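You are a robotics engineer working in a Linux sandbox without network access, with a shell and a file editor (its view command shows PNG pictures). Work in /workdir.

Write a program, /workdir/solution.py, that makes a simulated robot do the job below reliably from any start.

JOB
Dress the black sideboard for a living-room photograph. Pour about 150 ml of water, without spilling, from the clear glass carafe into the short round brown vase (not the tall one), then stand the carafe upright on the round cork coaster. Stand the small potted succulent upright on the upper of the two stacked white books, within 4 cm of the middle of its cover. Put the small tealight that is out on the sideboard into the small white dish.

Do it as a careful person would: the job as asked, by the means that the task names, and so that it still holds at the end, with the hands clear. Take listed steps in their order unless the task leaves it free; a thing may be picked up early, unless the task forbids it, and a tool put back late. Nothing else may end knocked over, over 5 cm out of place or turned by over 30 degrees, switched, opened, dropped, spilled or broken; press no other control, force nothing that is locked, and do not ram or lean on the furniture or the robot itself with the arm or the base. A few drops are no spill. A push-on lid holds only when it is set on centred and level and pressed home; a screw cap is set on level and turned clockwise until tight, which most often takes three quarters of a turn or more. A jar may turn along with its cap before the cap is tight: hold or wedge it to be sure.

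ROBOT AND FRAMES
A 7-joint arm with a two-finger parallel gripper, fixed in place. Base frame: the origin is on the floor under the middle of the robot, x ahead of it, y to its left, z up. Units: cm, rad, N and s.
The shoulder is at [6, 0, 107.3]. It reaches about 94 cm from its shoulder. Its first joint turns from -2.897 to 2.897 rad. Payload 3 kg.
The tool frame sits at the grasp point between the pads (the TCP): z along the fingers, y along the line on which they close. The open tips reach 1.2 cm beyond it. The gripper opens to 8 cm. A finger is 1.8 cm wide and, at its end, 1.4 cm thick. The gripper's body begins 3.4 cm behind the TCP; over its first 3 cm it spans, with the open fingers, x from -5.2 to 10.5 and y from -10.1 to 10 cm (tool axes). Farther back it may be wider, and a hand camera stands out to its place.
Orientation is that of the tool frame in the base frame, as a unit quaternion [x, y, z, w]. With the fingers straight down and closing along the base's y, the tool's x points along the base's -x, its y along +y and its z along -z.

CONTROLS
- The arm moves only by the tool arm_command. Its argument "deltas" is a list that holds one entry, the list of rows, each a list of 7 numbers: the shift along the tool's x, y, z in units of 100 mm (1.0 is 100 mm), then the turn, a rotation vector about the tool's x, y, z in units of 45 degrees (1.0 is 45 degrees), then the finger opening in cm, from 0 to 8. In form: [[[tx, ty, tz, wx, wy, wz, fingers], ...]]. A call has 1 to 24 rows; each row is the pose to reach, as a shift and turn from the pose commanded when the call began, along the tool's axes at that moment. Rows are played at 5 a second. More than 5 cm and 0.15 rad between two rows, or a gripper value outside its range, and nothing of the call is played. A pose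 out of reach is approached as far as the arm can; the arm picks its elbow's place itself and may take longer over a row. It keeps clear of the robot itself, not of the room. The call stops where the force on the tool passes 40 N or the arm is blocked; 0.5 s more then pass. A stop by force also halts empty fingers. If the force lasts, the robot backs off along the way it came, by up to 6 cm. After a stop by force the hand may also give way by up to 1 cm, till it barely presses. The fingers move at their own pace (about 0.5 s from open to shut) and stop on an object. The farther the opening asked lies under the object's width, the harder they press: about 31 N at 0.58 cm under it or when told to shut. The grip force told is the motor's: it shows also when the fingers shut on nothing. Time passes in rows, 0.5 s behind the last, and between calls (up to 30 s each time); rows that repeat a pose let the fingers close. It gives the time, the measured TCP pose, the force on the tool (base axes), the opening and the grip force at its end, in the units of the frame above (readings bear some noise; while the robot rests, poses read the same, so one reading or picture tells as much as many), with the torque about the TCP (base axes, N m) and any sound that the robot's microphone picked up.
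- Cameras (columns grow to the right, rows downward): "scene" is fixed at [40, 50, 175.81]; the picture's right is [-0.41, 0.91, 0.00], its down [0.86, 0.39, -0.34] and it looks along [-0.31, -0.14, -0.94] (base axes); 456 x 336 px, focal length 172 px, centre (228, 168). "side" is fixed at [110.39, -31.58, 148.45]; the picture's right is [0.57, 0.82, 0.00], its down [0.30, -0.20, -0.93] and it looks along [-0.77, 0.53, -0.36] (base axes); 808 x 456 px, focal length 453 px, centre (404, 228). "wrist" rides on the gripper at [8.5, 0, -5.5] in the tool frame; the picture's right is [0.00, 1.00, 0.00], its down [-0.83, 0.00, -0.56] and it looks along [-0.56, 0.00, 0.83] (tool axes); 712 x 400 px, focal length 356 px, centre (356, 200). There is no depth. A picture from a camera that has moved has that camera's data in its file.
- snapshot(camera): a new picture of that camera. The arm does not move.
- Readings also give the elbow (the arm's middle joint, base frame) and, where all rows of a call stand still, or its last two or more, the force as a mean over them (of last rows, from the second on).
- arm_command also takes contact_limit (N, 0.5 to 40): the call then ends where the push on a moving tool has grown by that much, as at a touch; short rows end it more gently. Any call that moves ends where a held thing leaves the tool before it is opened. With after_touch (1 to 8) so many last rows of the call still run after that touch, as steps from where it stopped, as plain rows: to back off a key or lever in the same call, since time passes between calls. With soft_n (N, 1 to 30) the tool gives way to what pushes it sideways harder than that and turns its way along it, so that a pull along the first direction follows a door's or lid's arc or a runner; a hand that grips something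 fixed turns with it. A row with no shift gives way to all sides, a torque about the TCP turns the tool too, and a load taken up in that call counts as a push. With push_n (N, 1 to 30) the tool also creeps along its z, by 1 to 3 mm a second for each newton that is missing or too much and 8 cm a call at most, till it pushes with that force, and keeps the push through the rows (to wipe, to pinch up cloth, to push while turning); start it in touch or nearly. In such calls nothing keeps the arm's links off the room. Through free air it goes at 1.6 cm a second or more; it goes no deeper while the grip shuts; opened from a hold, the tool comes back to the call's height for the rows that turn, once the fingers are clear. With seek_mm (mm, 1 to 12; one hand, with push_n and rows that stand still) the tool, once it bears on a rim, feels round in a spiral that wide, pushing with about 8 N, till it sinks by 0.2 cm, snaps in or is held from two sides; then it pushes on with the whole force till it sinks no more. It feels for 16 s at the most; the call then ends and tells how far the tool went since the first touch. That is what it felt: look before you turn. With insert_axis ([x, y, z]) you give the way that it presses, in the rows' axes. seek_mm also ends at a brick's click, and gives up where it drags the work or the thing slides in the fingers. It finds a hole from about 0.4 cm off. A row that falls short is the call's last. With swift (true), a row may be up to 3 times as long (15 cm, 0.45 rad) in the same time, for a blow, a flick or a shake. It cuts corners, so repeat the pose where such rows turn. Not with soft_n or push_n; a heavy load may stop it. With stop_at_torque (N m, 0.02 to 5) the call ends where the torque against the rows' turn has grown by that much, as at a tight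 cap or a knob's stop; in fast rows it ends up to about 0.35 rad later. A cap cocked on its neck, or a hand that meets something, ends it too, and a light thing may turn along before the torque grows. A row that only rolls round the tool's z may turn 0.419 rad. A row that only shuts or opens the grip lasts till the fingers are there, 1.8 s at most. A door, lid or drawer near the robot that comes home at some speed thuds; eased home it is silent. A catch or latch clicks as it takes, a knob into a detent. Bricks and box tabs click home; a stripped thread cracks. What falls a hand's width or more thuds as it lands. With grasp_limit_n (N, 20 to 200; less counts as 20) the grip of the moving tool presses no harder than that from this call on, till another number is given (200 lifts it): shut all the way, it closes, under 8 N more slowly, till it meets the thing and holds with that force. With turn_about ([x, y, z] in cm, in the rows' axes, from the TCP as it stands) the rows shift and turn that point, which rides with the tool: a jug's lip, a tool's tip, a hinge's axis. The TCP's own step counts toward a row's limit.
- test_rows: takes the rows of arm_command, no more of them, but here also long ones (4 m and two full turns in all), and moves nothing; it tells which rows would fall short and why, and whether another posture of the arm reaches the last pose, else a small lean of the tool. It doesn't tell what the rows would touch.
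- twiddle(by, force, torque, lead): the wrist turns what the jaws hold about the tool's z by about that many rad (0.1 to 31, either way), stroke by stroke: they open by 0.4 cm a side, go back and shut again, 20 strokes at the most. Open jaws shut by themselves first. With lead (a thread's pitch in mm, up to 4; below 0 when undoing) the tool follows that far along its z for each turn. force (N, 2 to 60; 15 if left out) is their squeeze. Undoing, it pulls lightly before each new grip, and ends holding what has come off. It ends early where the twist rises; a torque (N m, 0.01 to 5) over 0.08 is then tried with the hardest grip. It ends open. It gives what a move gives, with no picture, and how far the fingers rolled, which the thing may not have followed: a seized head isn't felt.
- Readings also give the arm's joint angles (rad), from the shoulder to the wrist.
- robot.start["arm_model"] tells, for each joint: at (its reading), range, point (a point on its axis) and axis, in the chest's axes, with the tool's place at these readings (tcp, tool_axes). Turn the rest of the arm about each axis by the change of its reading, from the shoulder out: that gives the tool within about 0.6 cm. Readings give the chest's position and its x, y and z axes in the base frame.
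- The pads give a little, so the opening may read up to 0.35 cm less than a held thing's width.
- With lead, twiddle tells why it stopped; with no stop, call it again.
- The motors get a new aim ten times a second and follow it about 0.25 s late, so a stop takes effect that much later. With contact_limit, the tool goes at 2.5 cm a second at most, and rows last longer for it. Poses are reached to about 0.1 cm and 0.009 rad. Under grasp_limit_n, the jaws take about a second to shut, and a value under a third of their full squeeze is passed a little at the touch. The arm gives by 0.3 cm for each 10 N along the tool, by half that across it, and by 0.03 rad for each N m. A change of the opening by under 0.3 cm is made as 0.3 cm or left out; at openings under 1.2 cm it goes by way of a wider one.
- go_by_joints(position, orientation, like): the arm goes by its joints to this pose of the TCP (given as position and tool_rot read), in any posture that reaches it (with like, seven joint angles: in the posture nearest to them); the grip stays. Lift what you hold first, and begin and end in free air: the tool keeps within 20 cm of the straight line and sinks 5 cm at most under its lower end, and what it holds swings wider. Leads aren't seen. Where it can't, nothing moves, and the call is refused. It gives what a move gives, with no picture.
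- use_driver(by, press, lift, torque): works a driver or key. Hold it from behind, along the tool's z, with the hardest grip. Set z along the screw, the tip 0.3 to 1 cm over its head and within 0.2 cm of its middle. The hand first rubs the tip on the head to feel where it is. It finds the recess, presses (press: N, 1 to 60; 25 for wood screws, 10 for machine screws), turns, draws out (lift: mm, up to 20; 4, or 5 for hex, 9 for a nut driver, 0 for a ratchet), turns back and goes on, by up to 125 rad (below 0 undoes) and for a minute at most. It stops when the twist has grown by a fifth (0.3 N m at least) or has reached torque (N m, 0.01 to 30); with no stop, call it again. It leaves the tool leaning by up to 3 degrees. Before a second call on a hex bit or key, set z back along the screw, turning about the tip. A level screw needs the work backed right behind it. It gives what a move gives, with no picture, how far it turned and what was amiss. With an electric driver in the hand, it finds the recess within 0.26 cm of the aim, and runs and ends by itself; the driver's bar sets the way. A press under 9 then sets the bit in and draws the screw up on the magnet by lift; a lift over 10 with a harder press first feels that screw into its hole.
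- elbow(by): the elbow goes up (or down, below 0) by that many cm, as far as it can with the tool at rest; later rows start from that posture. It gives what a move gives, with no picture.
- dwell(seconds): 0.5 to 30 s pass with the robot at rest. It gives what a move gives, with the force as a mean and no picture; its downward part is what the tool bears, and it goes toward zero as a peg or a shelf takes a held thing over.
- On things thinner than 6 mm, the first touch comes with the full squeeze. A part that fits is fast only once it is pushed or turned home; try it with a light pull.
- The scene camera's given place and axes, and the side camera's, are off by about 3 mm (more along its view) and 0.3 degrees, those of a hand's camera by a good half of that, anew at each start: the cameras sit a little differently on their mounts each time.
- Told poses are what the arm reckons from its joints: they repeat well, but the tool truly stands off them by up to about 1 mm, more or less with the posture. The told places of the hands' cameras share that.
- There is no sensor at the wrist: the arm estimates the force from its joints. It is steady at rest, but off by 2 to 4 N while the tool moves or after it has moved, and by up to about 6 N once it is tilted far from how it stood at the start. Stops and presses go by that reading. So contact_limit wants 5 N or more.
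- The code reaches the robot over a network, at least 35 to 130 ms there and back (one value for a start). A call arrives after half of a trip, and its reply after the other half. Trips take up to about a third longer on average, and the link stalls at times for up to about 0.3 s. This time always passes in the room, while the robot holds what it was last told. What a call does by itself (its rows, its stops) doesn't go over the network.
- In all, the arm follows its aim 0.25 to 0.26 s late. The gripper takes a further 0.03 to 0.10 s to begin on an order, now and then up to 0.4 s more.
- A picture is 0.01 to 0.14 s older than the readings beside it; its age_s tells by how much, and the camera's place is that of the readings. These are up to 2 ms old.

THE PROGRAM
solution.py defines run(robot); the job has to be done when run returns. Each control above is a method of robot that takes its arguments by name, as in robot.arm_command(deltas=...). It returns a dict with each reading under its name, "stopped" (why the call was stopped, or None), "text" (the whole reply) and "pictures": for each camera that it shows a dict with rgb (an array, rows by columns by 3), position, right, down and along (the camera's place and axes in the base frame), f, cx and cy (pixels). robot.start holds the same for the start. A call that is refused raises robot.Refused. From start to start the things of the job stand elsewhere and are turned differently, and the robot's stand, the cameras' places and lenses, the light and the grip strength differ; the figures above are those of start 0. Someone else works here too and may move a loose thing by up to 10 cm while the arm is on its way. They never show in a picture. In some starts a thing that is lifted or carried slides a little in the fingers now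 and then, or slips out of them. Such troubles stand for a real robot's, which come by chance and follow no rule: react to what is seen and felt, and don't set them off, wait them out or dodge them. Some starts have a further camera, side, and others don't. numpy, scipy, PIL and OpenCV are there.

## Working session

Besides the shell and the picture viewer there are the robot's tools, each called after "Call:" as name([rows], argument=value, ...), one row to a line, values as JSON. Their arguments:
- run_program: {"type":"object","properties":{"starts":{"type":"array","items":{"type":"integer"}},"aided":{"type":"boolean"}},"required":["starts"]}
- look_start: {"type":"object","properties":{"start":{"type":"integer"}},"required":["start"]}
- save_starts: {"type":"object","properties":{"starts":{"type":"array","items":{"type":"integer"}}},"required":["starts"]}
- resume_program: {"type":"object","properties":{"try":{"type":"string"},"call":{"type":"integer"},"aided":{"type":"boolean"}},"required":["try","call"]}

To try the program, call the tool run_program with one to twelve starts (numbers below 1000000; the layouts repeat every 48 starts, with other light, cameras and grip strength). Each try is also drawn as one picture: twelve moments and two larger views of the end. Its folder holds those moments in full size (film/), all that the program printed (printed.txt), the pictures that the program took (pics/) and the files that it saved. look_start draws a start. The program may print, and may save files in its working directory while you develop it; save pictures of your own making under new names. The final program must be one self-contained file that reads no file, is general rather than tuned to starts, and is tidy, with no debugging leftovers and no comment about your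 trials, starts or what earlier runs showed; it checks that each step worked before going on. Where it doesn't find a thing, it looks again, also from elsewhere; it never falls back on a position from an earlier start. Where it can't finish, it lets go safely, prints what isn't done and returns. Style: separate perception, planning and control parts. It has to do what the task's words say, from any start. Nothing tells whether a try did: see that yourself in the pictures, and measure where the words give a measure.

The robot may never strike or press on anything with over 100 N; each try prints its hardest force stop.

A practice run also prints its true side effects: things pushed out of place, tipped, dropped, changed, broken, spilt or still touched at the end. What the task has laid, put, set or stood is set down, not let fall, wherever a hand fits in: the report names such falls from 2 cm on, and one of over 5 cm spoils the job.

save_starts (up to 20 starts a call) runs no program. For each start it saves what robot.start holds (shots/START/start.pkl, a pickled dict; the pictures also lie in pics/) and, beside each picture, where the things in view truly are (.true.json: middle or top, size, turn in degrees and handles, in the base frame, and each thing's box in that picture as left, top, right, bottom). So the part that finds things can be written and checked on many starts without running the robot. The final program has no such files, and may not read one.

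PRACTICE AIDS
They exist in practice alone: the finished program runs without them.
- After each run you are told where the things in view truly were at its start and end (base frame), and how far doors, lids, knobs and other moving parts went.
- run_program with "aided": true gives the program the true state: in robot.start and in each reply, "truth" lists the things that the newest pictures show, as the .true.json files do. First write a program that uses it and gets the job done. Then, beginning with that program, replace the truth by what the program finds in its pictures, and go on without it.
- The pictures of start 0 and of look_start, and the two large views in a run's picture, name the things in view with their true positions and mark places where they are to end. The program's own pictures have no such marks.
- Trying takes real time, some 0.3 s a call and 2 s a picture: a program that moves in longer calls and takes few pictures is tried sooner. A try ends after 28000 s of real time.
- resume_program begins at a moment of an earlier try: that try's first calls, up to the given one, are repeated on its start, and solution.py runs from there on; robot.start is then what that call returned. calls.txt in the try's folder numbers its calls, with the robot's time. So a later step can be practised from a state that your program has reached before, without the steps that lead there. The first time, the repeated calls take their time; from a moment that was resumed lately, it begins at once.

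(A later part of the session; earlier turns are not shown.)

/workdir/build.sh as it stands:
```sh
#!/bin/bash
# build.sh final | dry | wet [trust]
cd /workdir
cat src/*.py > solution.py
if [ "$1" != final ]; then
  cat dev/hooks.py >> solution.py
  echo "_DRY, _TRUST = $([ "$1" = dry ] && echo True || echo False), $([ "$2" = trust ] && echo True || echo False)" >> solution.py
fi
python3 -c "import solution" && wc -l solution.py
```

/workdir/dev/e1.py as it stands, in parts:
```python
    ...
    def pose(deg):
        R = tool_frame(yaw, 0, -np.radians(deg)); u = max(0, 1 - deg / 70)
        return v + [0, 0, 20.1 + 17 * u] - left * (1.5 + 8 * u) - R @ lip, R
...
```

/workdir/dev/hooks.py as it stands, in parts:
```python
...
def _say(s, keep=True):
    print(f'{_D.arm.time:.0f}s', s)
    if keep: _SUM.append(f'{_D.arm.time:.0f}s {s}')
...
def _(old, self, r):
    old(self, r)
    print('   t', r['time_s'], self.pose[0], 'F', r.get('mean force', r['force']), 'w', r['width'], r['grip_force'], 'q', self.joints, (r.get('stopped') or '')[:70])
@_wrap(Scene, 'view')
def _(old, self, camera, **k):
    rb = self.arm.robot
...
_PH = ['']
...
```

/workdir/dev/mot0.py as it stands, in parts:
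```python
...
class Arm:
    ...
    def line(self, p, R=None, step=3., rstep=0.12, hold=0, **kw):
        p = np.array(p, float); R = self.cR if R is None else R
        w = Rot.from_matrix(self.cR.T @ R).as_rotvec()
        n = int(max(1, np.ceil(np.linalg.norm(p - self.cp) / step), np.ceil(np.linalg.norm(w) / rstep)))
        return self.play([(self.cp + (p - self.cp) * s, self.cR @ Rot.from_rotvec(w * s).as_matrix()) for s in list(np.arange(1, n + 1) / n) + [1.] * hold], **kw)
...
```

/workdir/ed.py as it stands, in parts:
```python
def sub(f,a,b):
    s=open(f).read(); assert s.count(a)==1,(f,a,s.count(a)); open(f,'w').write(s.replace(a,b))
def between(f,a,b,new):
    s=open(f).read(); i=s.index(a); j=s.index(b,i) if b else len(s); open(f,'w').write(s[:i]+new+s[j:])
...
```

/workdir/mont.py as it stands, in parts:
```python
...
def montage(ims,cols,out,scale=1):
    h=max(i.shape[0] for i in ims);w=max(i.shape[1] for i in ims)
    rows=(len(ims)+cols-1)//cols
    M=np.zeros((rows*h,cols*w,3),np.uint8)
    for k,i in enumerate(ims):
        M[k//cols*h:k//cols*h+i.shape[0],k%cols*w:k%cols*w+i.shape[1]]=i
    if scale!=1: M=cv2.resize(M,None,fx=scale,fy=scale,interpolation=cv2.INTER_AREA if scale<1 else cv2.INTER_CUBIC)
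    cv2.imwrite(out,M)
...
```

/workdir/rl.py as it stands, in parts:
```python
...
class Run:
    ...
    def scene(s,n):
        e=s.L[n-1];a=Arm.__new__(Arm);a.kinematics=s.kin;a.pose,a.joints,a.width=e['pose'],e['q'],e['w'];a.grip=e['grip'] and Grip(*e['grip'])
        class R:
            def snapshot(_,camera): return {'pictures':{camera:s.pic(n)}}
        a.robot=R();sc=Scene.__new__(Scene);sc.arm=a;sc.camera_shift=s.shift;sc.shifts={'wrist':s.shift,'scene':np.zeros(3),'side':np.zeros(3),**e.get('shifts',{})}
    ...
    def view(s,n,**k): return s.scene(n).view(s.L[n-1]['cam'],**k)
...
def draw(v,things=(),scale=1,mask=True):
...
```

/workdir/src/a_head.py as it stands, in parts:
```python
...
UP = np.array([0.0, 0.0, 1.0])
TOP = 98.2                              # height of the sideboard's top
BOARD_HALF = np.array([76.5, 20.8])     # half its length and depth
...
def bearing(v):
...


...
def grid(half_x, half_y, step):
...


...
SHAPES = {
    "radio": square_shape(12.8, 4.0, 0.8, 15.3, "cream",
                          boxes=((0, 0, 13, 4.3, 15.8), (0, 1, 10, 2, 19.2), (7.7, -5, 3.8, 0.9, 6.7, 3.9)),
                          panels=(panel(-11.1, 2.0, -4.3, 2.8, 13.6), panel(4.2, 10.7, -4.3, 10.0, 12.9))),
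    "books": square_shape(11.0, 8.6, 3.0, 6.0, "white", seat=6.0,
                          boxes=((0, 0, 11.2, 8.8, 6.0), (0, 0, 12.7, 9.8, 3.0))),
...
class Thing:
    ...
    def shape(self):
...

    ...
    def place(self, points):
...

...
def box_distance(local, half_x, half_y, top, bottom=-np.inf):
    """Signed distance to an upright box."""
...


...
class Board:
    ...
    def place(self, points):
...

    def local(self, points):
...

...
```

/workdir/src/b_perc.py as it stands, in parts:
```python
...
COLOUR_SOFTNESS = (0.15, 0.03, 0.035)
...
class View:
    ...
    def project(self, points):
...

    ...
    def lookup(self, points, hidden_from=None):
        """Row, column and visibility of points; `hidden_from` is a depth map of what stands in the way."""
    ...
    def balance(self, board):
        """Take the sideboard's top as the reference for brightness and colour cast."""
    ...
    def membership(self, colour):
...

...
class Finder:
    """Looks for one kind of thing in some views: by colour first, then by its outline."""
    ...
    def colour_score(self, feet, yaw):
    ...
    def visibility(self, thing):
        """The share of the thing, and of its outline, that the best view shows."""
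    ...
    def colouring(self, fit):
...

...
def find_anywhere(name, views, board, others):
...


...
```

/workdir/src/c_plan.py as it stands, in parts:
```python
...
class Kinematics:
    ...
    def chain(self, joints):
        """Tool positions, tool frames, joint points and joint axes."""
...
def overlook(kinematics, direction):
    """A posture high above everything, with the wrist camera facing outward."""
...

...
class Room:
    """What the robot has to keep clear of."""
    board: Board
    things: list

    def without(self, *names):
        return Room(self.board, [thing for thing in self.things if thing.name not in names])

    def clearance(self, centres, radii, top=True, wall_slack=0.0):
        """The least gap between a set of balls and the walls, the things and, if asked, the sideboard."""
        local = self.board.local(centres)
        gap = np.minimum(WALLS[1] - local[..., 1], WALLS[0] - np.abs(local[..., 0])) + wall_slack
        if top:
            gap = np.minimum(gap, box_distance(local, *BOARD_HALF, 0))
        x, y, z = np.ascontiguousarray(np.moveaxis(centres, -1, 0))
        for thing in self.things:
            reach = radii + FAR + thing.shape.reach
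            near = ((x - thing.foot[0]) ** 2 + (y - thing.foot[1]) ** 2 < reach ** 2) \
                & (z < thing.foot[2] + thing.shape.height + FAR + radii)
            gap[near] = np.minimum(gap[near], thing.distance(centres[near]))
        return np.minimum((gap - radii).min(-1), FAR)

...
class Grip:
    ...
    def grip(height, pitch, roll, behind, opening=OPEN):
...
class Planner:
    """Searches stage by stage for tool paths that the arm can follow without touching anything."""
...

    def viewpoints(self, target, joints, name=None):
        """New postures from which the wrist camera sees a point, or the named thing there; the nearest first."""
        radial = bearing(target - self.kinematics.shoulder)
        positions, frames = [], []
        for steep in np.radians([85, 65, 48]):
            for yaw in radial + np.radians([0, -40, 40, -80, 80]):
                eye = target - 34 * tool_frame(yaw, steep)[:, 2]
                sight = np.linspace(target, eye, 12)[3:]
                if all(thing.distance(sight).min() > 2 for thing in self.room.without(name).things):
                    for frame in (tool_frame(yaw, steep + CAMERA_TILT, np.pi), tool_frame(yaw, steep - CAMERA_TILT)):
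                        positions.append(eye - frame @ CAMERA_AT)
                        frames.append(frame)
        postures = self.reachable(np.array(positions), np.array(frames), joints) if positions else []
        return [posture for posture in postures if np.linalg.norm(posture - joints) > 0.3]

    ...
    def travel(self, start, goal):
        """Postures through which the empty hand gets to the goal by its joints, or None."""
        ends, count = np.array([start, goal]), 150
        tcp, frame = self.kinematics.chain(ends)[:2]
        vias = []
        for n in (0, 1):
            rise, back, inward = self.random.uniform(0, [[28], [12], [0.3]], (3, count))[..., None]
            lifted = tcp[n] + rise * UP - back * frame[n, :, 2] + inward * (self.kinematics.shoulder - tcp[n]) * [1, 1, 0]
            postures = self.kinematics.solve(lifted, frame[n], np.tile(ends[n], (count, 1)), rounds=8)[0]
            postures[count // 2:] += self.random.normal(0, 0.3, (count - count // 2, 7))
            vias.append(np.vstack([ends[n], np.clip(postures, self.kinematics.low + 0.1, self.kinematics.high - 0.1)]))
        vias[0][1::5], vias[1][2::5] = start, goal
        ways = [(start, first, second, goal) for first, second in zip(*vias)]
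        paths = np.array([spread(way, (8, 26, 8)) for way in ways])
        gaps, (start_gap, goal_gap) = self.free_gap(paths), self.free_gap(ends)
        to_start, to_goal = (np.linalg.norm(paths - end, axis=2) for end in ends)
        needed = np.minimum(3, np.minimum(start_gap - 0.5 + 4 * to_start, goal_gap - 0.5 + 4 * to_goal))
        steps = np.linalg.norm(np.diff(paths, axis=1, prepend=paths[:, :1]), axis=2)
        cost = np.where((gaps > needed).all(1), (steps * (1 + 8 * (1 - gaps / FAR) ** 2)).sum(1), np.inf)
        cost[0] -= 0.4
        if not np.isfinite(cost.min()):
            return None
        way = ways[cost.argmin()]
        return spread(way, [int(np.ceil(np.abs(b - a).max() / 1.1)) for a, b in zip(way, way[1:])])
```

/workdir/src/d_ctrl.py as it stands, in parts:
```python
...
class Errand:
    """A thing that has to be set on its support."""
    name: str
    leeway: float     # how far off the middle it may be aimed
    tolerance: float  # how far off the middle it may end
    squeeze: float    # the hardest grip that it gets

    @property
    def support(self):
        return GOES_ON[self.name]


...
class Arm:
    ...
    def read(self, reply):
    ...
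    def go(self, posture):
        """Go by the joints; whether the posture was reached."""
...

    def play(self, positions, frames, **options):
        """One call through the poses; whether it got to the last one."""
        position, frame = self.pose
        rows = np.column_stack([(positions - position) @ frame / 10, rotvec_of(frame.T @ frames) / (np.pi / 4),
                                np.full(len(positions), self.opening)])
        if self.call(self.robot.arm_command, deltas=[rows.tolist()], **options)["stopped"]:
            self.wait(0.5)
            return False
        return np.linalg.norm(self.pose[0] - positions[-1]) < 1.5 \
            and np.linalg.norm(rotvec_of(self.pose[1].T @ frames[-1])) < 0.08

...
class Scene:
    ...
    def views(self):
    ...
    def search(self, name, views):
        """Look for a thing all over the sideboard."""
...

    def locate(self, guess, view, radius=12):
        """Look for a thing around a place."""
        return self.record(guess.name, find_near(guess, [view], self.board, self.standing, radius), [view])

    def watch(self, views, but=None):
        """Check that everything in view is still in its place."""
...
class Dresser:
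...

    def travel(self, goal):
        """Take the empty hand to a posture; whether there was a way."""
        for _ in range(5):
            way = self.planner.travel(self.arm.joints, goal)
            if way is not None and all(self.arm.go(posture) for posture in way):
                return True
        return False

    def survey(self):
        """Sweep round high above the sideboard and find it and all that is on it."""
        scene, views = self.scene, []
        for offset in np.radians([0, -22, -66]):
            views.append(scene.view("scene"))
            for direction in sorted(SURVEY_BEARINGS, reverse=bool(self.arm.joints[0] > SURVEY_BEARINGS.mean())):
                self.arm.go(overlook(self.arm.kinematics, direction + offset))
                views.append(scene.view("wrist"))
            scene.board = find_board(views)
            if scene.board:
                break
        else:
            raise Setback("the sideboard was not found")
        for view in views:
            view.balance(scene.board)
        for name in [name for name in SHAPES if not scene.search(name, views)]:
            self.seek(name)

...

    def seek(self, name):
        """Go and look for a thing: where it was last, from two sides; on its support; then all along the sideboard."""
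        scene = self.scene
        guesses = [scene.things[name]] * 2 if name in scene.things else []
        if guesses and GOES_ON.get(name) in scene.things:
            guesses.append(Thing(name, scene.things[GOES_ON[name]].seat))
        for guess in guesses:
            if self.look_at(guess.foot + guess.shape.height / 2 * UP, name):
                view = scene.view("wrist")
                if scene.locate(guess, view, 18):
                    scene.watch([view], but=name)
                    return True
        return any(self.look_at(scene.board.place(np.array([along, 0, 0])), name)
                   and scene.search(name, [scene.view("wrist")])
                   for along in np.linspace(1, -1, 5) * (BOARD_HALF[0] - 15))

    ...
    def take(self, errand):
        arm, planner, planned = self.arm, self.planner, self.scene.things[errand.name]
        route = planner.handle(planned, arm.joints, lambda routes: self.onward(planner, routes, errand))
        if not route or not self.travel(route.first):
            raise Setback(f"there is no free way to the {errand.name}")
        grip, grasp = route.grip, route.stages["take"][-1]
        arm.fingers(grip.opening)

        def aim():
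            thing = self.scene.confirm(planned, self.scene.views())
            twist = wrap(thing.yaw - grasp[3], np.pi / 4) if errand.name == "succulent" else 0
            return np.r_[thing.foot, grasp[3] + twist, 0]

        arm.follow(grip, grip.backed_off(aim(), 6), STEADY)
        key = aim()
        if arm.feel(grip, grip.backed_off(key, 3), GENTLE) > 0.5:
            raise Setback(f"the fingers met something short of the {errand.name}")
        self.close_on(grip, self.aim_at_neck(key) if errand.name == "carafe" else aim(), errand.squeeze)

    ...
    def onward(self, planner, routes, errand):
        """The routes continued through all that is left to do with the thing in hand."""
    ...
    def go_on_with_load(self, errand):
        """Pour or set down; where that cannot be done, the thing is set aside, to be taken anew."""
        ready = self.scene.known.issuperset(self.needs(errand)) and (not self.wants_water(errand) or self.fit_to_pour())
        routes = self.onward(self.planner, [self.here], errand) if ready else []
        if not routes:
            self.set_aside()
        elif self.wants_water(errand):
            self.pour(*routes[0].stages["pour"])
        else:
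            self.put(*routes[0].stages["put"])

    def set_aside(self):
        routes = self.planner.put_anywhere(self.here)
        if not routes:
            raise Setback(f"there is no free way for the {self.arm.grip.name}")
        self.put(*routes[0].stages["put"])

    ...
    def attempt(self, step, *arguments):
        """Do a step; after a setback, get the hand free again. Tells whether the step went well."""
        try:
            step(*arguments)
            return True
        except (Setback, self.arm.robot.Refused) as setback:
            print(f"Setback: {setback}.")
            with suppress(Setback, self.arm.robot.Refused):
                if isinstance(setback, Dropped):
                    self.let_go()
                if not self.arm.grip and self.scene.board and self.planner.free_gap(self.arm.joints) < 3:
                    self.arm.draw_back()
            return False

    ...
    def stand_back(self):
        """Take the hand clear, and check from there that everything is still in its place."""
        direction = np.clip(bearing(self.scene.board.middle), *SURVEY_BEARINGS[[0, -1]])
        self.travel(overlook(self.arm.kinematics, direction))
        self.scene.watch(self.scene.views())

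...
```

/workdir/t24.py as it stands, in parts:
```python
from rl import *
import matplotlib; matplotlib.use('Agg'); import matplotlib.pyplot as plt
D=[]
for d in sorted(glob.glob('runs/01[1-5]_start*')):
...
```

```bash
cd /workdir && export OMP_NUM_THREADS=1 OPENBLAS_NUM_THREADS=1; python3 - <<'E'
s=open('t24.py').read().replace("import matplotlib; matplotlib.use('Agg'); import matplotlib.pyplot as plt\n","")
s=s[:s.index('fig,ax')]+'''
lim=[(-1.2,2),(-.2,.4),(-.15,.5)];ims=[]
for i,j in ((0,1),(0,2),(1,2)):
    im=np.full((500,500,3),255,np.uint8)
    def px(x,y): return (int((x-lim[i][0])/(lim[i][1]-lim[i][0])*500),int(500-(y-lim[j][0])/(lim[j][1]-lim[j][0])*500))
    for g in np.arange(-2,2,0.5 if i==0 else 0.1): cv2.line(im,px(g,-1),px(g,1),(200,200,200) if abs(g)>.01 else (0,0,0))
    for g in np.arange(-2,2,0.1): cv2.line(im,px(-2,g),px(3,g),(200,200,200) if abs(g)>.01 else (0,0,0))
    for k,c in (('board',(0,0,0)),('out',(255,0,0)),('in',(0,0,255))):
        X=np.vstack([d[k] for d in D]); X=X[::max(1,len(X)//4000)]
        for x in X: cv2.circle(im,px(x[i],x[j]),1,c,-1)
    for n in ('015_start61','014_start60'):
        for x in next(d for d in D if d['n']==n)['in']: cv2.circle(im,px(x[i],x[j]),2,(0,200,0),-1)
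    ims.append(im)
cv2.imwrite('v/a.png',np.hstack(ims))
'''
open('t24.py','w').write(s)
E
python3 t24.py
```

```text
(no output)
```

View /workdir/v/a.png

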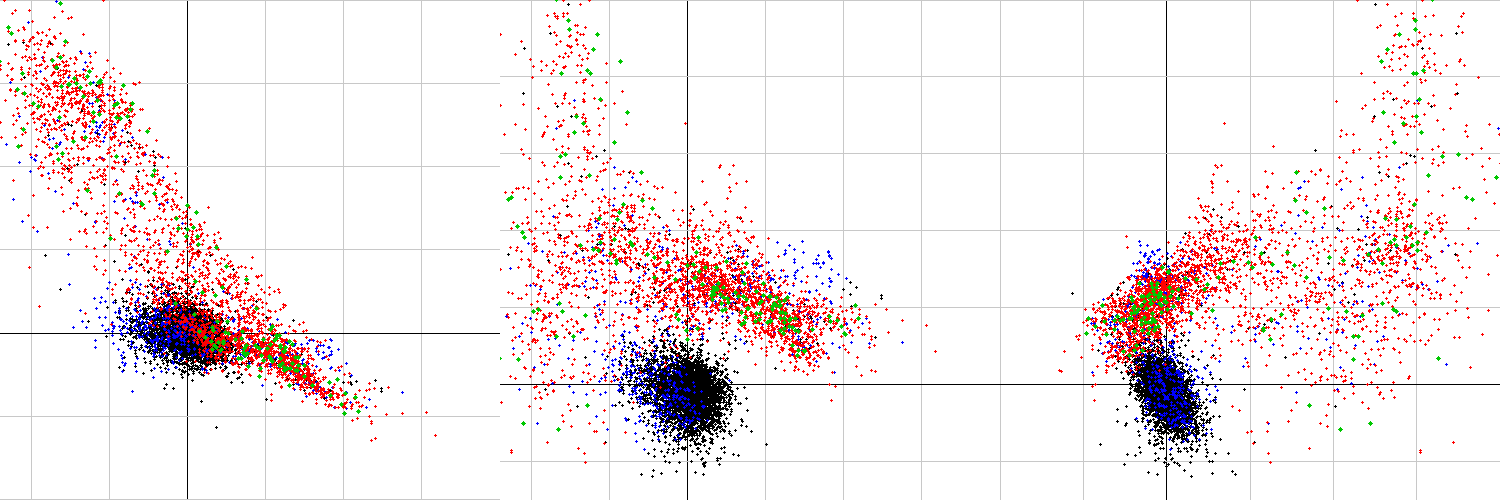

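```bash
cd /workdir && export OMP_NUM_THREADS=1 OPENBLAS_NUM_THREADS=1; cp -r src src_bak1; python3 - <<'E'
from ed import *
between(B,'# Ranges of log brightness','COLOUR_SOFTNESS','''# Shades of each colour: ranges of log brightness, log red/green and log green/blue, relative to the sideboard's top.
COLOURS = {
    "white": [((1.05, 2.6), (-0.15, -0.01), (-0.02, 0.17))],
    "cream": [((0.95, 2.2), (-0.09, 0.02), (0.21, 0.40))],
    "leaf": [((-0.5, 1.3), (-0.60, -0.24), (0.12, 0.40))],
    "cork": [((0.55, 1.5), (0.11, 0.30), (0.34, 0.70))],
    "brown": [((-0.1, 0.8), (0.01, 0.16), (0.20, 0.60))],
    "dark brown": [((-1.3, -0.15), (0.09, 0.45), (0.0, 0.55)), ((-0.2, 0.35), (-0.025, 0.12), (0.10, 0.20))],
    "glass": [((0.45, 0.95), (-0.10, 0.00), (0.04, 0.15))],
}
''')
E
cat ed.py; sed -n 1,22p src/b_perc.py
```

```text
def sub(f,a,b):
    s=open(f).read(); assert s.count(a)==1,(f,a,s.count(a)); open(f,'w').write(s.replace(a,b))
def between(f,a,b,new):
    s=open(f).read(); i=s.index(a); j=s.index(b,i) if b else len(s); open(f,'w').write(s[:i]+new+s[j:])
A,B,C,D='src/a_head.py','src/b_perc.py','src/c_plan.py','src/d_ctrl.py'


# ======================================================================================
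# Perception
# ======================================================================================

# Shades of each colour: ranges of log brightness, log red/green and log green/blue, relative to the sideboard's top.
COLOURS = {
    "white": [((1.05, 2.6), (-0.15, -0.01), (-0.02, 0.17))],
    "cream": [((0.95, 2.2), (-0.09, 0.02), (0.21, 0.40))],
    "leaf": [((-0.5, 1.3), (-0.60, -0.24), (0.12, 0.40))],
    "cork": [((0.55, 1.5), (0.11, 0.30), (0.34, 0.70))],
    "brown": [((-0.1, 0.8), (0.01, 0.16), (0.20, 0.60))],
    "dark brown": [((-1.3, -0.15), (0.09, 0.45), (0.0, 0.55)), ((-0.2, 0.35), (-0.025, 0.12), (0.10, 0.20))],
    "glass": [((0.45, 0.95), (-0.10, 0.00), (0.04, 0.15))],
}
COLOUR_SOFTNESS = (0.15, 0.03, 0.035)
# The left finger in the wrist picture, fully open: its outline and the border of its dark pad.
FINGER_OUTLINE = np.array([(30, 400), (112, 340), (148, 289), (222, 291), (230, 335), (214, 400)], float)
PAD_BORDERS = (((171.0, 302.0), (146.0, 348.0)), ((151.0, 353.0), (169.5, 388.0)))
PAD_DEPTH = 8.5
RIM = np.array([ring(3.97, 0.05), ring(4.1, -0.05)])  # inner and outer edge of the carafe's mouth
```

```bash
cd /workdir && export OMP_NUM_THREADS=1 OPENBLAS_NUM_THREADS=1; python3 - <<'E'
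from ed import *
between(B,'    def membership','    @cached_property\n    def gradient_products','''    def membership(self, colour):
        """From 0 to 1: how well each pixel matches some shade of a colour."""
        red, green, blue = cv2.split(self.log - self.reference)
        features = ((red + green + blue) / 3, red - green, green - blue)
        return np.max([np.prod([np.clip(1 + np.minimum(value - low, high - value) / soft, 0, 1)
                                for value, (low, high), soft in zip(features, shade, COLOUR_SOFTNESS)], 0)
                       for shade in COLOURS[colour]], 0)

''')
E
cat > t25.py <<'E'
from rl import *
ds=sorted(glob.glob('runs/01[1-5]_start*'))[int(sys.argv[1])::2]
for d in ds:
    r=Run(d); sc=r.scene(12); views=[r.view(n) for n in range(1,6)]
    sc0=r.scene(6); t=sc.things['tall vase']
    tr=next((e['truth']['tall vase']['centre'] for e in r.L if 'tall vase' in e['truth']),t.foot)
    for v in views: v.balance(sc.board)
    others=[x for x in sc0.standing if x.name in ('radio','books','succulent','vase')]
    found=find_anywhere('tall vase',views,sc.board,others)
    f=Finder('tall vase',views,others)
    feet=sc.board.place(grid(*(BOARD_HALF-3),1.5)); feet=feet[np.linalg.norm(feet-t.foot,axis=1)>12]
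    cs=f.colour_score(feet,0); fake=f.search(feet)
    print(r.name, found and f'q{found.quality:.2f} c{f.colouring(found):.2f} e{found.foot[:2]-tr[:2]}', f'| false c{cs.max():.2f}', fake and f'q{fake.quality:.2f} c{f.colouring(fake):.2f} {sc.board.local(fake.foot)}')
E
(python3 t25.py 0 > o1.txt &  python3 t25.py 1 > o2.txt; wait); sort o1.txt o2.txt
```

```text
011_start50 q0.37 c0.37 e[-0.01 -2.82] | false c0.35 None
011_start51 q0.37 c0.50 e[ 0.1  -1.19] | false c0.28 None
011_start52 q0.52 c0.50 e[-0.3  -0.15] | false c0.25 None
011_start53 q0.38 c0.26 e[-0.14 -0.73] | false c0.30 None
011_start54 q0.53 c0.33 e[-0.04 -0.33] | false c0.35 None
011_start55 q0.46 c0.48 e[-0.02  0.72] | false c0.29 None
011_start56 q0.38 c0.59 e[-0.02 -1.07] | false c0.29 None
011_start57 q0.45 c0.47 e[ 0.16 -0.07] | false c0.26 None
012_start50 q0.35 c0.21 e[-0.12  0.17] | false c0.33 None
012_start53 q0.38 c0.27 e[-0.23 -0.54] | false c0.29 None
012_start58 q0.38 c0.39 e[ 0.58 -2.65] | false c0.30 None
013_start53 q0.35 c0.39 e[ 0.21 -2.25] | false c0.28 None
013_start58 q0.43 c0.32 e[ 0.47 -2.34] | false c0.31 None
013_start59 q0.37 c0.49 e[ 0.82 -2.4 ] | false c0.25 None
013_start60 q0.45 c0.34 e[-0.11 -0.45] | false c0.35 None
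014_start60 q0.46 c0.29 e[-0.11 -0.2 ] | false c0.33 None
014_start66 q0.41 c0.50 e[ 0.17 -1.24] | false c0.31 None
014_start69 q0.50 c0.54 e[ 0.21 -0.27] | false c0.55 None
014_start70 q0.48 c0.34 e[ 0.09 -0.22] | false c0.42 None
014_start72 q0.45 c0.50 e[-0.2   0.14] | false c0.20 None
014_start76 q0.36 c0.36 e[-0.37 -0.79] | false c0.22 None
015_start61 q0.39 c0.33 e[ 0.1  -0.25] | false c0.21 None
015_start62 q0.41 c0.26 e[0.24 0.48] | false c0.38 None
015_start63 q0.47 c0.20 e[-0.17  0.03] | false c0.31 None
015_start64 q0.41 c0.26 e[-0.36  0.08] | false c0.38 None
015_start65 q0.43 c0.52 e[ 0.18 -0.2 ] | false c0.30 None
015_start67 q0.44 c0.22 e[0.27 0.08] | false c0.29 None
015_start68 q0.50 c0.48 e[ 0.13 -0.29] | false c0.29 None
015_start71 q0.42 c0.51 e[ 0.25 -1.06] | false c0.31 None
015_start74 q0.45 c0.47 e[ 0.42 -0.62] | false c0.33 None
015_start75 q0.51 c0.51 e[-0.    0.14] | false c0.20 None
015_start77 q0.47 c0.40 e[0.1  0.39] | false c0.25 None
015_start78 q0.41 c0.48 e[ 0.15 -0.37] | false c0.32 None
```

```bash
cd /workdir && export OMP_NUM_THREADS=1 OPENBLAS_NUM_THREADS=1; grep -m1 "seen tall" runs/01[1-5]*/printed.txt | awk '{print $1, $(NF-4), $(NF-3),$(NF-2), $(NF-1), $NF}' | sed 's/runs.//; s/.printed.txt//' | paste - - ; cat > t26.py <<'E'
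from rl import *
ims=[]
for d in ('013_start59','013_start58','013_start53','011_start50'):
    r=Run(d); tr=next(e['truth']['tall vase'] for e in r.L if 'tall vase' in e['truth']); print(tr)
    t=Thing('tall vase',np.r_[tr['centre'][:2],TOP])
    for n in range(1,6):
        v=r.view(n); c=v.project(t.foot+12*UP)[0]
        if v.lookup(np.vstack(t.loops))[2].mean()>.2:
            im=cv2.copyMakeBorder(draw(v,[t],2),300,300,300,300,0); x,y=np.int32(c*2+300).clip(200,np.array(im.shape[1::-1])-200)
            ims.append(np.uint8(255*(im[y-200:y+200,x-200:x+200]/255)**.6))
montage(ims,4,'v/a.jpg',1)
E
python3 t26.py
```

```text
011_start50: ] 0 q0.35 err None	011_start51: ] 0 q0.37 err None
011_start52: ] 0 q0.52 err None	011_start53: ] 0 q0.38 err None
011_start54: ] 0 q0.53 err None	011_start55: ] 0 q0.46 err None
011_start56: ] 0 q0.38 err None	011_start57: ] 0 q0.45 err None
012_start50: ] 0 q0.35 err None	012_start53: ] 0 q0.38 err None
012_start58: ] 0 q0.40 err None	013_start53: ] 0 q0.39 err None
013_start58: ] 0 q0.43 err None	013_start59: ] 0 q0.38 err None
013_start60: ] 0 q0.45 err None	014_start60: ] 0 q0.46 err None
014_start66: ] 0 q0.41 err None	014_start69: ] 0 q0.50 err None
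014_start70: ] 0 q0.48 err None	014_start72: ] 0 q0.45 err None
014_start76: ] 0 q0.36 err None	015_start61: 0 q0.39 err [-0.01 -0.18]
015_start62: ] 0 q0.41 err None	015_start63: ] 0 q0.47 err None
015_start64: ] 0 q0.41 err None	015_start65: ] 0 q0.43 err None
015_start67: ] 0 q0.44 err None	015_start68: ] 0 q0.50 err None
015_start71: ] 0 q0.42 err None	015_start74: ] 0 q0.45 err None
015_start75: ] 0 q0.51 err None	015_start77: ] 0 q0.47 err None
015_start78: ] 0 q0.41 err None	
{'name': 'tall vase', 'centre': [-16.0, 88.1, 110.2], 'size': [12.4, 12.1, 24.0], 'yaw': 45.0, 'tilt': 0, 'foot_top_z': [98.2, 122.2]}
{'name': 'tall vase', 'centre': [-8.6, 100.3, 110.2], 'size': [12.4, 12.1, 24.0], 'yaw': 45.0, 'tilt': 0, 'foot_top_z': [98.2, 122.2]}
{'name': 'tall vase', 'centre': [-11.7, 90.9, 110.2], 'size': [12.4, 12.1, 24.0], 'yaw': 45.0, 'tilt': 0, 'foot_top_z': [98.2, 122.2]}
{'name': 'tall vase', 'centre': [0.5, 95.2, 110.2], 'size': [12.4, 12.1, 24.0], 'yaw': 45.0, 'tilt': 0, 'foot_top_z': [98.2, 122.2]}
```

View /workdir/v/a.jpg

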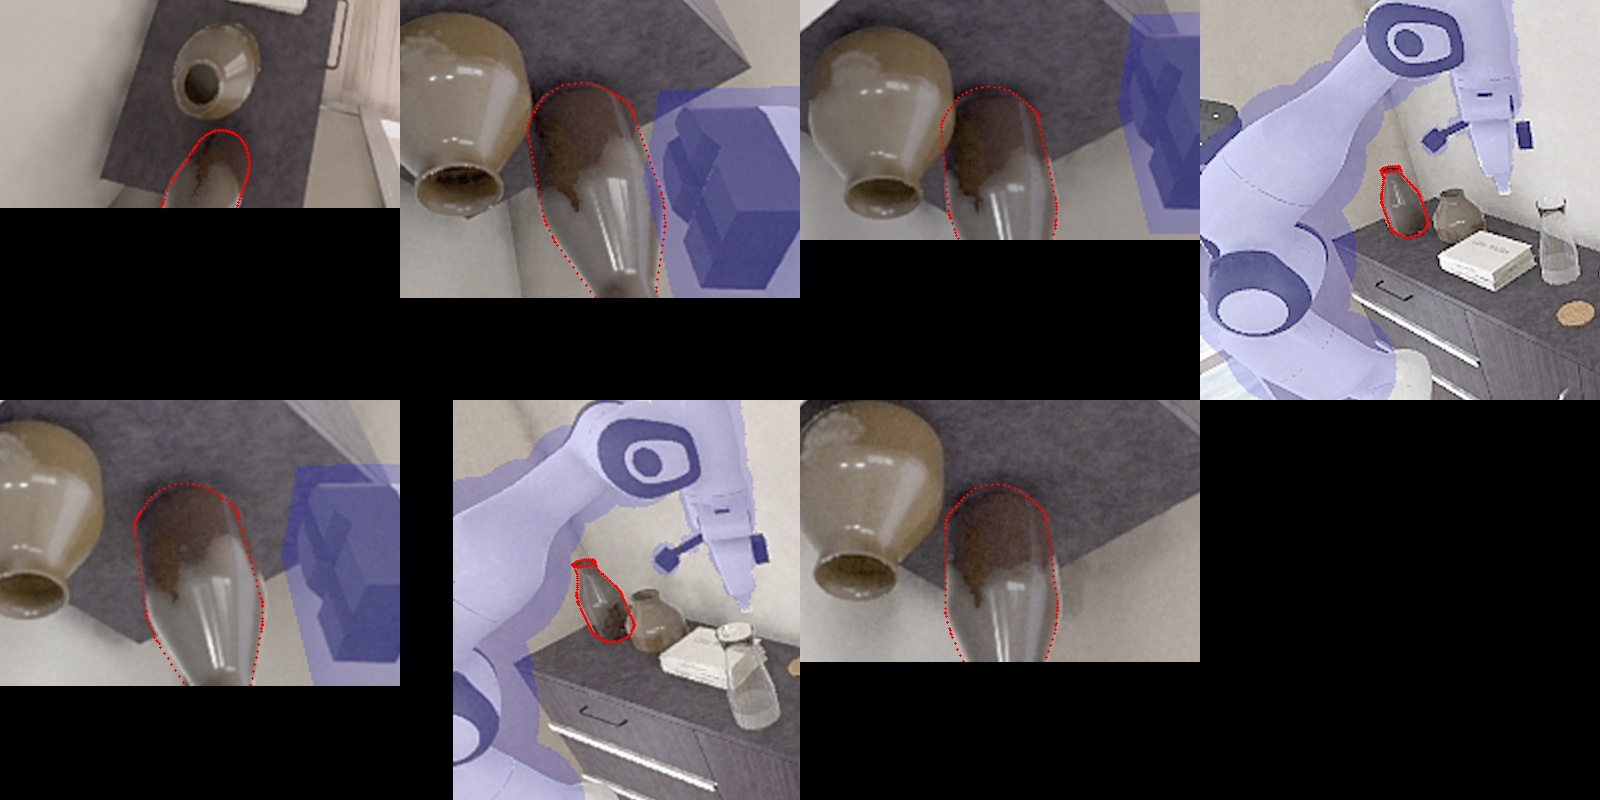

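```bash
cd /workdir && export OMP_NUM_THREADS=1 OPENBLAS_NUM_THREADS=1; python3 - <<'E'
from ed import *
sub(C,'''    things: list

    def without(self, *names):
        return Room(self.board, [thing for thing in self.things if thing.name not in names])
''','''    things: list
    headroom: float = 0.0  # kept free above the whole sideboard, for things whose place is not known

    def without(self, *names):
        return replace(self, things=[thing for thing in self.things if thing.name not in names])
''')
sub(C,'box_distance(local, *BOARD_HALF, 0))','box_distance(local, *BOARD_HALF, self.headroom))')
sub(C,'''    def viewpoints(self, target, joints, name=None):
        """New postures from which the wrist camera sees a point, or the named thing there; the nearest first."""
        radial = bearing(target - self.kinematics.shoulder)
''','''    def viewpoints(self, target, joints, name):
        """New postures from which the wrist camera would see the named thing at a point; the nearest first."""
        radial = bearing(target - self.kinematics.shoulder)
        distance = max(34, 2 * SHAPES[name].height, 26 + self.room.headroom)
''')
sub(C,'eye = target - 34 * tool_frame','eye = target - distance * tool_frame')
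sub(C,'''gets to the goal by its joints, or None."""''','''gets to the goal by its joints; none if no way is found."""''')
sub(C,'''        if not np.isfinite(cost.min()):
            return None
''','''        if not np.isfinite(cost.min()):
            return []
''')
sub(C,'''            lifted = tcp[n] + rise * UP - back * frame[n, :, 2] + inward * (self.kinematics.shoulder - tcp[n]) * [1, 1, 0]
''','''            to_shoulder = (self.kinematics.shoulder - tcp[n]) * [1, 1, 0]
            lifted = tcp[n] + rise * UP - back * frame[n, :, 2] + inward * to_shoulder
''')
sub(D,'''    def play(self, positions, frames, **options):''','''    def is_at(self, posture):
        """Whether the tool is where the posture has it; the arm may have put its elbow a little differently."""
        return np.linalg.norm(self.kinematics.chain(posture)[0] - self.pose[0]) < 1.5 \\
            and np.abs(self.joints - posture).max() < 0.55

    def play(self, positions, frames, **options):''')
between(D,'    @property\n    def planner','    @property\n    def here','''    def planner(self, headroom=0.0):
        return Planner(self.arm.kinematics, Room(self.scene.board, self.scene.standing, headroom), self.random)

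''')
between(D,'    def travel(self, goal):','    def survey','''    def travel(self, planner, goal):
        """Take the empty hand to a posture, with a look at each stop; whether there was a way."""
        for _ in range(5):
            for posture in planner.travel(self.arm.joints, goal):
                on_course = self.arm.go(posture)
                self.scene.watch(self.scene.views())
                if not on_course:
                    break
            if self.arm.is_at(goal):
                return True
        return False

''')
between(D,'        for name in [name for name in SHAPES if not scene.search','    def seek','''        for name in SHAPES:
            scene.search(name, views)
        for name in SHAPES:
            if not scene.shown_whole(name, views) and not self.attempt(self.seek, name):
                self.attempt(self.seek, name)

    def look_at(self, point, name):
        """Bring the wrist camera to bear on a point, keeping above all that has not been found yet."""
        planner = self.planner(max((SHAPES[missing].height for missing in SHAPES.keys() - self.scene.things), default=0))
        return any(self.travel(planner, posture) for posture in planner.viewpoints(point, self.arm.joints, name)[:3])

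''')
sub(D,'''            if self.look_at(guess.foot + guess.shape.height / 2 * UP, name):
                view = scene.view("wrist")
                if scene.locate(guess, view, 18):
                    scene.watch([view], but=name)
                    return True
''','''            if self.look_at(guess.foot + guess.shape.height / 2 * UP, name) \\
                    and scene.locate(guess, scene.view("wrist"), 18):
                return True
''')
sub(D,'''    def locate(self, guess, view, radius=12):''','''    def shown_whole(self, name, views):
        return name in self.known and Finder(name, views, self.standing).visibility(self.things[name]) > 0.88

    def locate(self, guess, view, radius=12):''')
sub(D,'self.arm, self.planner, self.scene.things[errand.name]','self.arm, self.planner(), self.scene.things[errand.name]')
sub(D,'self.travel(route.first)','self.travel(planner, route.first)')
sub(D,'self.onward(self.planner, ','self.onward(self.planner(), ')
sub(D,'self.planner.put_anywhere','self.planner().put_anywhere')
sub(D,'self.planner.free_gap','self.planner().free_gap')
sub(D,'self.travel(overlook(','self.travel(self.planner(), overlook(')
# dev: flag large force readings
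s=open('dev/hooks.py').read()
s=s.replace("""(r.get('stopped') or '')[:70])
""","""(r.get('stopped') or '')[:70])
    if np.linalg.norm(r['force']) > (16 if self.grip and self.grip.name == 'carafe' else 9): _say(f"FORCE {r['force']} {_PH[-1]}")
""")
open('dev/hooks.py','w').write(s)
E
grep -n "self.planner\b" src/d_ctrl.py; grep -n "travel" tplan.py; awk 'length>120{print FILENAME": "FNR}' src/*.py; ./build.sh dry
```

```text
277:        planner = self.planner(max((SHAPES[missing].height for missing in SHAPES.keys() - self.scene.things), default=0))
297:        arm, planner, planned = self.arm, self.planner(), self.scene.things[errand.name]
473:        routes = self.onward(self.planner(), [self.here], errand) if ready else []
482:        routes = self.planner().put_anywhere(self.here)
507:                if not self.arm.grip and self.scene.board and self.planner().free_gap(self.arm.joints) < 3:
528:        self.travel(self.planner(), overlook(self.arm.kinematics, direction))
6:N={'books':'travel guide','vase':'round vase','dish':'trinket dish'}
23:            tr=P.travel(q,r.first);q=r.joints
src/d_ctrl.py: 277
1821 solution.py
```

```bash
cd /workdir && export OMP_NUM_THREADS=1 OPENBLAS_NUM_THREADS=1; python3 - <<'E'
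from ed import *
sub(D,'''        planner = self.planner(max((SHAPES[missing].height for missing in SHAPES.keys() - self.scene.things), default=0))
''','''        missing = SHAPES.keys() - self.scene.things
        planner = self.planner(headroom=max((SHAPES[other].height for other in missing), default=0.0))
''')
sub(D,'''        return name in self.known and Finder(name, views, self.standing).visibility(self.things[name]) > 0.88
''','''        """Whether a thing has been found, and one of the wrist camera's views shows nearly all of it."""
        finder = Finder(name, [view for view in views if view.on_wrist], self.standing)
        return name in self.known and finder.visibility(self.things[name]) > 0.88
''')
E
./build.sh dry
```

```text
1824 solution.py
```

Call:
run_program(starts=[61,79,80,81,82,83], aided=true)

```text
start 61: the program ran to its end; ended at 265 s after 197 calls; force stops 0; side effects: none; picture: runs/016_start61/film.png
truly, at the start (base frame, cm): carafe middle [44.0, 10.5, 110.8], turned -122.0 degrees; round vase middle [59.4, 64.2, 106.7], turned 96.0 degrees; coaster middle [65.5, 11.6, 98.5], turned -109.0 degrees; succulent middle [56.7, -7.5, 103.4], turned -1.0 degrees; travel guide middle [54.9, 40.9, 102.7], turned -86.0 degrees; tealight middle [43.5, -21.3, 99.0], turned 22.0 degrees; trinket dish middle [70.2, -8.2, 99.4], turned 37.0 degrees
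truly, at the end (base frame, cm): carafe middle [65.8, 11.6, 111.4], turned -89.0 degrees; round vase middle [59.4, 64.2, 106.7], turned 96.0 degrees; coaster middle [65.5, 11.6, 98.5], turned -109.0 degrees; succulent middle [55.0, 40.9, 109.4], turned 17.0 degrees; travel guide middle [54.9, 40.9, 102.7], turned -86.0 degrees; tealight middle [70.2, -8.2, 99.8], turned -13.0 degrees; trinket dish middle [70.2, -8.2, 99.4], turned 37.0 degrees
truly, parts that move: travel guide cover turns from 0 (shut) to 178 (open) degrees: -0 at the start, -0 to -0 on the way, -0 at the end; gardening book cover turns from 0 (shut) to 178 (open) degrees: -0 at the start, -0 to -0 on the way, -0 at the end; top drawer slides from 0 (shut) to 300 (open) mm: 0 at the start, 0 to 0 on the way, 0 at the end; radio volume knob turns from 0 (shut) to 270 (open) degrees: 0 at the start, 0 to 0 on the way, 0 at the end; radio tuning knob turns from 0 (shut) to 270 (open) degrees: 0 at the start, 0 to 0 on the way, 0 at the end
                                                                                                                                                                                                                                                                                                                                                                                                                                                                                                                                                                                                                                                                                                                                                                                                                                                                                                                                                                                                                                                                                                                                                                                                                                                                                                                                                                                                                               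                                                                                                                                                                                                                                                                                                                                                                                                                                                                                                                                                                                                                                                                                                                                                                                                                                                                                                               52s took w7.1; 128s took w7.73; 155s saw succulent #62 q0.31 e[-0.04 -1.7 ]; 180s took w3.72; 183s ! carry: the tealight slipped out of the fingers; 206s took w3.72; 209s ! carry: the tealight slipped out of the fingers; 231s took w3.72 END 263s

start 79: the program ran to its end; ended at 269 s after 204 calls; force stops 0; side effects: none; picture: runs/016_start79/film.png
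truly, at the start (base frame, cm): carafe middle [35.8, 27.6, 110.8], turned 171.0 degrees; round vase middle [3.4, 65.8, 106.7], turned 121.0 degrees; coaster middle [44.3, 40.0, 98.5], turned 139.0 degrees; succulent middle [57.6, 12.6, 103.4], turned 158.0 degrees; travel guide middle [24.2, 53.3, 102.7], turned -41.0 degrees; tealight middle [68.8, 22.1, 99.0], turned 63.0 degrees; trinket dish middle [58.0, 32.1, 99.4], turned 39.0 degrees
truly, at the end (base frame, cm): carafe middle [44.4, 40.1, 111.4], turned 155.0 degrees; round vase middle [3.4, 65.8, 106.7], turned 121.0 degrees; coaster middle [44.3, 39.9, 98.5], turned 139.0 degrees; succulent middle [24.3, 53.2, 109.4], turned -160.0 degrees; travel guide middle [24.2, 53.3, 102.7], turned -41.0 degrees; tealight middle [58.0, 32.0, 99.8], turned -150.0 degrees; trinket dish middle [58.0, 32.1, 99.4], turned 39.0 degrees
truly, parts that move: travel guide cover turns from 0 (shut) to 178 (open) degrees: -0 at the start, -0 to -0 on the way, -0 at the end; gardening book cover turns from 0 (shut) to 178 (open) degrees: -0 at the start, -0 to -0 on the way, -0 at the end; top drawer slides from 0 (shut) to 300 (open) mm: 0 at the start, 0 to 0 on the way, 0 at the end; radio volume knob turns from 0 (shut) to 270 (open) degrees: 0 at the start, 0 to 0 on the way, 0 at the end; radio tuning knob turns from 0 (shut) to 270 (open) degrees: 0 at the start, 0 to 0 on the way, 0 at the end
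                                                                                                                                                                                                                                                                                                                                                                                                                                                                                                                                                                                                                                                                                                                                                                                                                                                                                                                                                                                                                                                                                                                                                                                                                                                                                                                                                                                                                                                                                                                                                                                                                                                                                                                                                                                                                                                                                                                                                                                                                                                                                                                                                                                                                                                                                                                                                                                          39s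 go off; 53s took w6.91; 58s ! carry: the carafe slid in the fingers; 73s TRUE carafe [39.8, 26.9, 110.9]->[39.5, 27.0, 110.8]; 106s took w7.02; 178s took w7.7; 212s go off; 228s took w3.71 END 268s

start 80: the program ran to its end; ended at 200 s after 158 calls; force stops 0; side effects: none; picture: runs/016_start80/film.png
truly, at the start (base frame, cm): carafe middle [50.0, 13.3, 110.8], turned 0.0 degrees; round vase middle [72.8, 60.7, 106.7], turned -99.0 degrees; coaster middle [68.0, 13.3, 98.5], turned 0.0 degrees; succulent middle [42.5, -3.8, 103.4], turned -44.0 degrees; travel guide middle [54.9, 38.3, 102.7], turned -86.0 degrees; tealight middle [52.8, -40.7, 99.0], turned -150.0 degrees; trinket dish middle [60.2, -6.9, 99.4], turned -25.0 degrees
truly, at the end (base frame, cm): carafe middle [68.1, 13.2, 111.4], turned 8.0 degrees; round vase middle [72.8, 60.7, 106.7], turned -99.0 degrees; coaster middle [68.0, 13.3, 98.5], turned 0.0 degrees; succulent middle [54.8, 38.1, 109.4], turned -31.0 degrees; travel guide middle [54.9, 38.3, 102.7], turned -86.0 degrees; tealight middle [60.1, -6.9, 99.8], turned -132.0 degrees; trinket dish middle [60.2, -6.9, 99.4], turned -25.0 degrees
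truly, parts that move: travel guide cover turns from 0 (shut) to 178 (open) degrees: -0 at the start, -0 to -0 on the way, -0 at the end; gardening book cover turns from 0 (shut) to 178 (open) degrees: -0 at the start, -0 to -0 on the way, -0 at the end; top drawer slides from 0 (shut) to 300 (open) mm: 0 at the start, 0 to 0 on the way, 0 at the end; radio volume knob turns from 0 (shut) to 270 (open) degrees: 0 at the start, 0 to 0 on the way, 0 at the end; radio tuning knob turns from 0 (shut) to 270 (open) degrees: 0 at the start, 0 to 0 on the way, 0 at the end
                                                                                                                                                                                                                                                                                                                                                                                                                                                                                                                                                                                                                                                                                                                                                                                                                                                                                                                                                                                                                                                                                                                                                                                                                                                                                                                                                                                                                                                                                                                                                                                                                                                                                                                                                                                                                                                                                                  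                                                                                                                                                                                                                                                                                                                                                                                                                                                                                                                                                                                                                             21s go off; 55s took w7.06; 125s took w7.73; 171s took w3.7 END 199s

start 81: the program ran to its end; ended at 223 s after 170 calls; force stops 0; side effects: none; picture: runs/016_start81/film.png
truly, at the start (base frame, cm): carafe middle [43.4, -13.1, 110.8], turned -171.0 degrees; round vase middle [45.2, 42.4, 106.7], turned -168.0 degrees; coaster middle [68.2, -12.9, 98.5], turned -37.0 degrees; succulent middle [42.1, -30.5, 103.4], turned 73.0 degrees; travel guide middle [54.9, 18.1, 102.7], turned -86.0 degrees; tealight middle [57.2, -30.5, 99.0], turned -85.0 degrees; trinket dish middle [70.5, -28.9, 99.4], turned -164.0 degrees
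truly, at the end (base frame, cm): carafe middle [68.3, -12.7, 111.4], turned 158.0 degrees; round vase middle [45.2, 42.4, 106.7], turned -168.0 degrees; coaster middle [68.2, -12.9, 98.5], turned -37.0 degrees; succulent middle [54.9, 18.1, 109.4], turned 103.0 degrees; travel guide middle [54.9, 18.1, 102.7], turned -86.0 degrees; tealight middle [70.5, -29.1, 99.8], turned -46.0 degrees; trinket dish middle [70.5, -28.9, 99.4], turned -164.0 degrees
truly, parts that move: travel guide cover turns from 0 (shut) to 178 (open) degrees: -0 at the start, -0 to -0 on the way, -0 at the end; gardening book cover turns from 0 (shut) to 178 (open) degrees: -0 at the start, -0 to -0 on the way, -0 at the end; radio volume knob turns from 0 (shut) to 270 (open) degrees: 0 at the start, 0 to 0 on the way, 0 at the end; radio tuning knob turns from 0 (shut) to 270 (open) degrees: 0 at the start, 0 to 0 on the way, 0 at the end; top drawer slides from 0 (shut) to 300 (open) mm: 0 at the start, 0 to 0 on the way, 0 at the end
                                                                                                                                                                                                                                                                                                                                                                                                                                                                                                                                                                                                                                                                                                                                                                                                                                                                                                                                                                                                                                                                                                                                                                                                                                                                                                                                                                                                                       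                                                                                                                                                                                                                                                                                                                                                                                                                                                                                                                                                                                                                                                                                                                                                                                   34s go refused; 54s took w7.14; 124s took w7.73; 162s TRUE tealight [57.2, -30.5, 99.0]->[52.2, -36.2, 99.0]; 162s TRUE tealight [52.2, -36.2, 99.0]->[51.0, -37.5, 99.0]; 162s saw tealight #68 q0.63 e[1.43 1.7 ]; 162s ! take: the tealight is not where it was; 167s TRUE tealight [51.0, -37.5, 99.0]->[50.8, -37.8, 99.0]; 167s ! take: the tealight moved; 190s took w3.7 END 222s

start 82: the program ran to its end; ended at 210 s after 148 calls; force stops 0; side effects: none; picture: runs/016_start82/film.png
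truly, at the start (base frame, cm): carafe middle [43.4, 33.8, 110.8], turned 77.0 degrees; round vase middle [19.0, 75.7, 106.7], turned -57.0 degrees; coaster middle [59.3, 47.9, 98.5], turned -13.0 degrees; succulent middle [60.6, 22.7, 103.4], turned 97.0 degrees; travel guide middle [30.7, 53.9, 102.7], turned -41.0 degrees; tealight middle [49.0, 16.5, 99.0], turned 80.0 degrees; trinket dish middle [71.0, 38.7, 99.4], turned -130.0 degrees
truly, at the end (base frame, cm): carafe middle [59.5, 47.5, 111.4], turned 98.0 degrees; round vase middle [19.0, 75.7, 106.7], turned -57.0 degrees; coaster middle [59.3, 47.8, 98.5], turned -13.0 degrees; succulent middle [30.8, 53.9, 109.4], turned 141.0 degrees; travel guide middle [30.7, 53.9, 102.7], turned -41.0 degrees; tealight middle [71.1, 38.6, 99.8], turned 29.0 degrees; trinket dish middle [71.0, 38.7, 99.4], turned -130.0 degrees
truly, parts that move: travel guide cover turns from 0 (shut) to 178 (open) degrees: -0 at the start, -0 to -0 on the way, -0 at the end; gardening book cover turns from 0 (shut) to 178 (open) degrees: -0 at the start, -0 to -0 on the way, -0 at the end; top drawer slides from 0 (shut) to 300 (open) mm: 0 at the start, 0 to 0 on the way, 0 at the end; radio volume knob turns from 0 (shut) to 270 (open) degrees: 0 at the start, 0 to 0 on the way, 0 at the end; radio tuning knob turns from 0 (shut) to 270 (open) degrees: 0 at the start, 0 to 0 on the way, 0 at the end
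                                                                                                                                                                                                                                                                                                                                                                                                                                                                                                                                                                                                                                                                                                                                                                                                                                                                                                                                                                                                                                                                                                                                                                                                                                                                                                                                                                                                                                                                                                                                                                                                                                                                                                                                                                                                                                                                                                                                                                                                                                                                                                                                                                                                                                                                                                                                                                                                                                                                                              49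s took w7.1; 133s took w7.73; 156s saw succulent #61 q0.34 e[ 1.22 -0.87]; 183s took w3.72 END 208s

start 83: the program ran to its end; ended at 201 s after 143 calls; force stops 0; side effects: none; picture: runs/016_start83/film.png
truly, at the start (base frame, cm): carafe middle [46.2, -6.4, 110.8], turned -87.0 degrees; round vase middle [67.3, 41.5, 106.7], turned 14.0 degrees; coaster middle [72.5, -7.8, 98.5], turned 2.0 degrees; succulent middle [53.1, -36.2, 103.4], turned -44.0 degrees; travel guide middle [54.9, 16.3, 102.7], turned -86.0 degrees; tealight middle [51.7, -47.3, 99.0], turned 27.0 degrees; trinket dish middle [72.3, -24.7, 99.4], turned 134.0 degrees; travel guide cover middle [55.2, 16.3, 104.0], turned to -0.0 degrees (shut 0.0, open 178.0); gardening book cover middle [55.2, 16.3, 101.0], turned to -0.0 degrees (shut 0.0, open 178.0)
truly, at the end (base frame, cm): carafe middle [72.8, -7.9, 111.4], turned -43.0 degrees; round vase middle [67.3, 41.5, 106.7], turned 14.0 degrees; coaster middle [72.5, -7.8, 98.5], turned 2.0 degrees; succulent middle [55.0, 16.5, 109.4], turned -2.0 degrees; travel guide middle [54.9, 16.3, 102.7], turned -86.0 degrees; tealight middle [72.4, -24.6, 99.8], turned 68.0 degrees; trinket dish middle [72.3, -24.7, 99.4], turned 134.0 degrees
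truly, parts that move: travel guide cover turns from 0 (shut) to 178 (open) degrees: -0 at the start, -0 to -0 on the way, -0 at the end; gardening book cover turns from 0 (shut) to 178 (open) degrees: -0 at the start, -0 to -0 on the way, -0 at the end; radio volume knob turns from 0 (shut) to 270 (open) degrees: 0 at the start, 0 to 0 on the way, 0 at the end; radio tuning knob turns from 0 (shut) to 270 (open) degrees: 0 at the start, 0 to 0 on the way, 0 at the end
                                                                                                                                                                                                                                                                                                                                                                                                                                                                                                                                                                                                                                                                                                                                                                                                                                                                                                                                                                                                                                                                                                                                                                                                                                                                                                                                                                                                                                                                                                                                                                                                                                                                                                                                                                                                                                                                                                                                                                                                     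                                                                                                                                                                                                                                                                                                                                                                                                                                                                                                                     48s took w7.1; 104s go refused; 129s took w7.71; 174s took w3.71 END 200s
```

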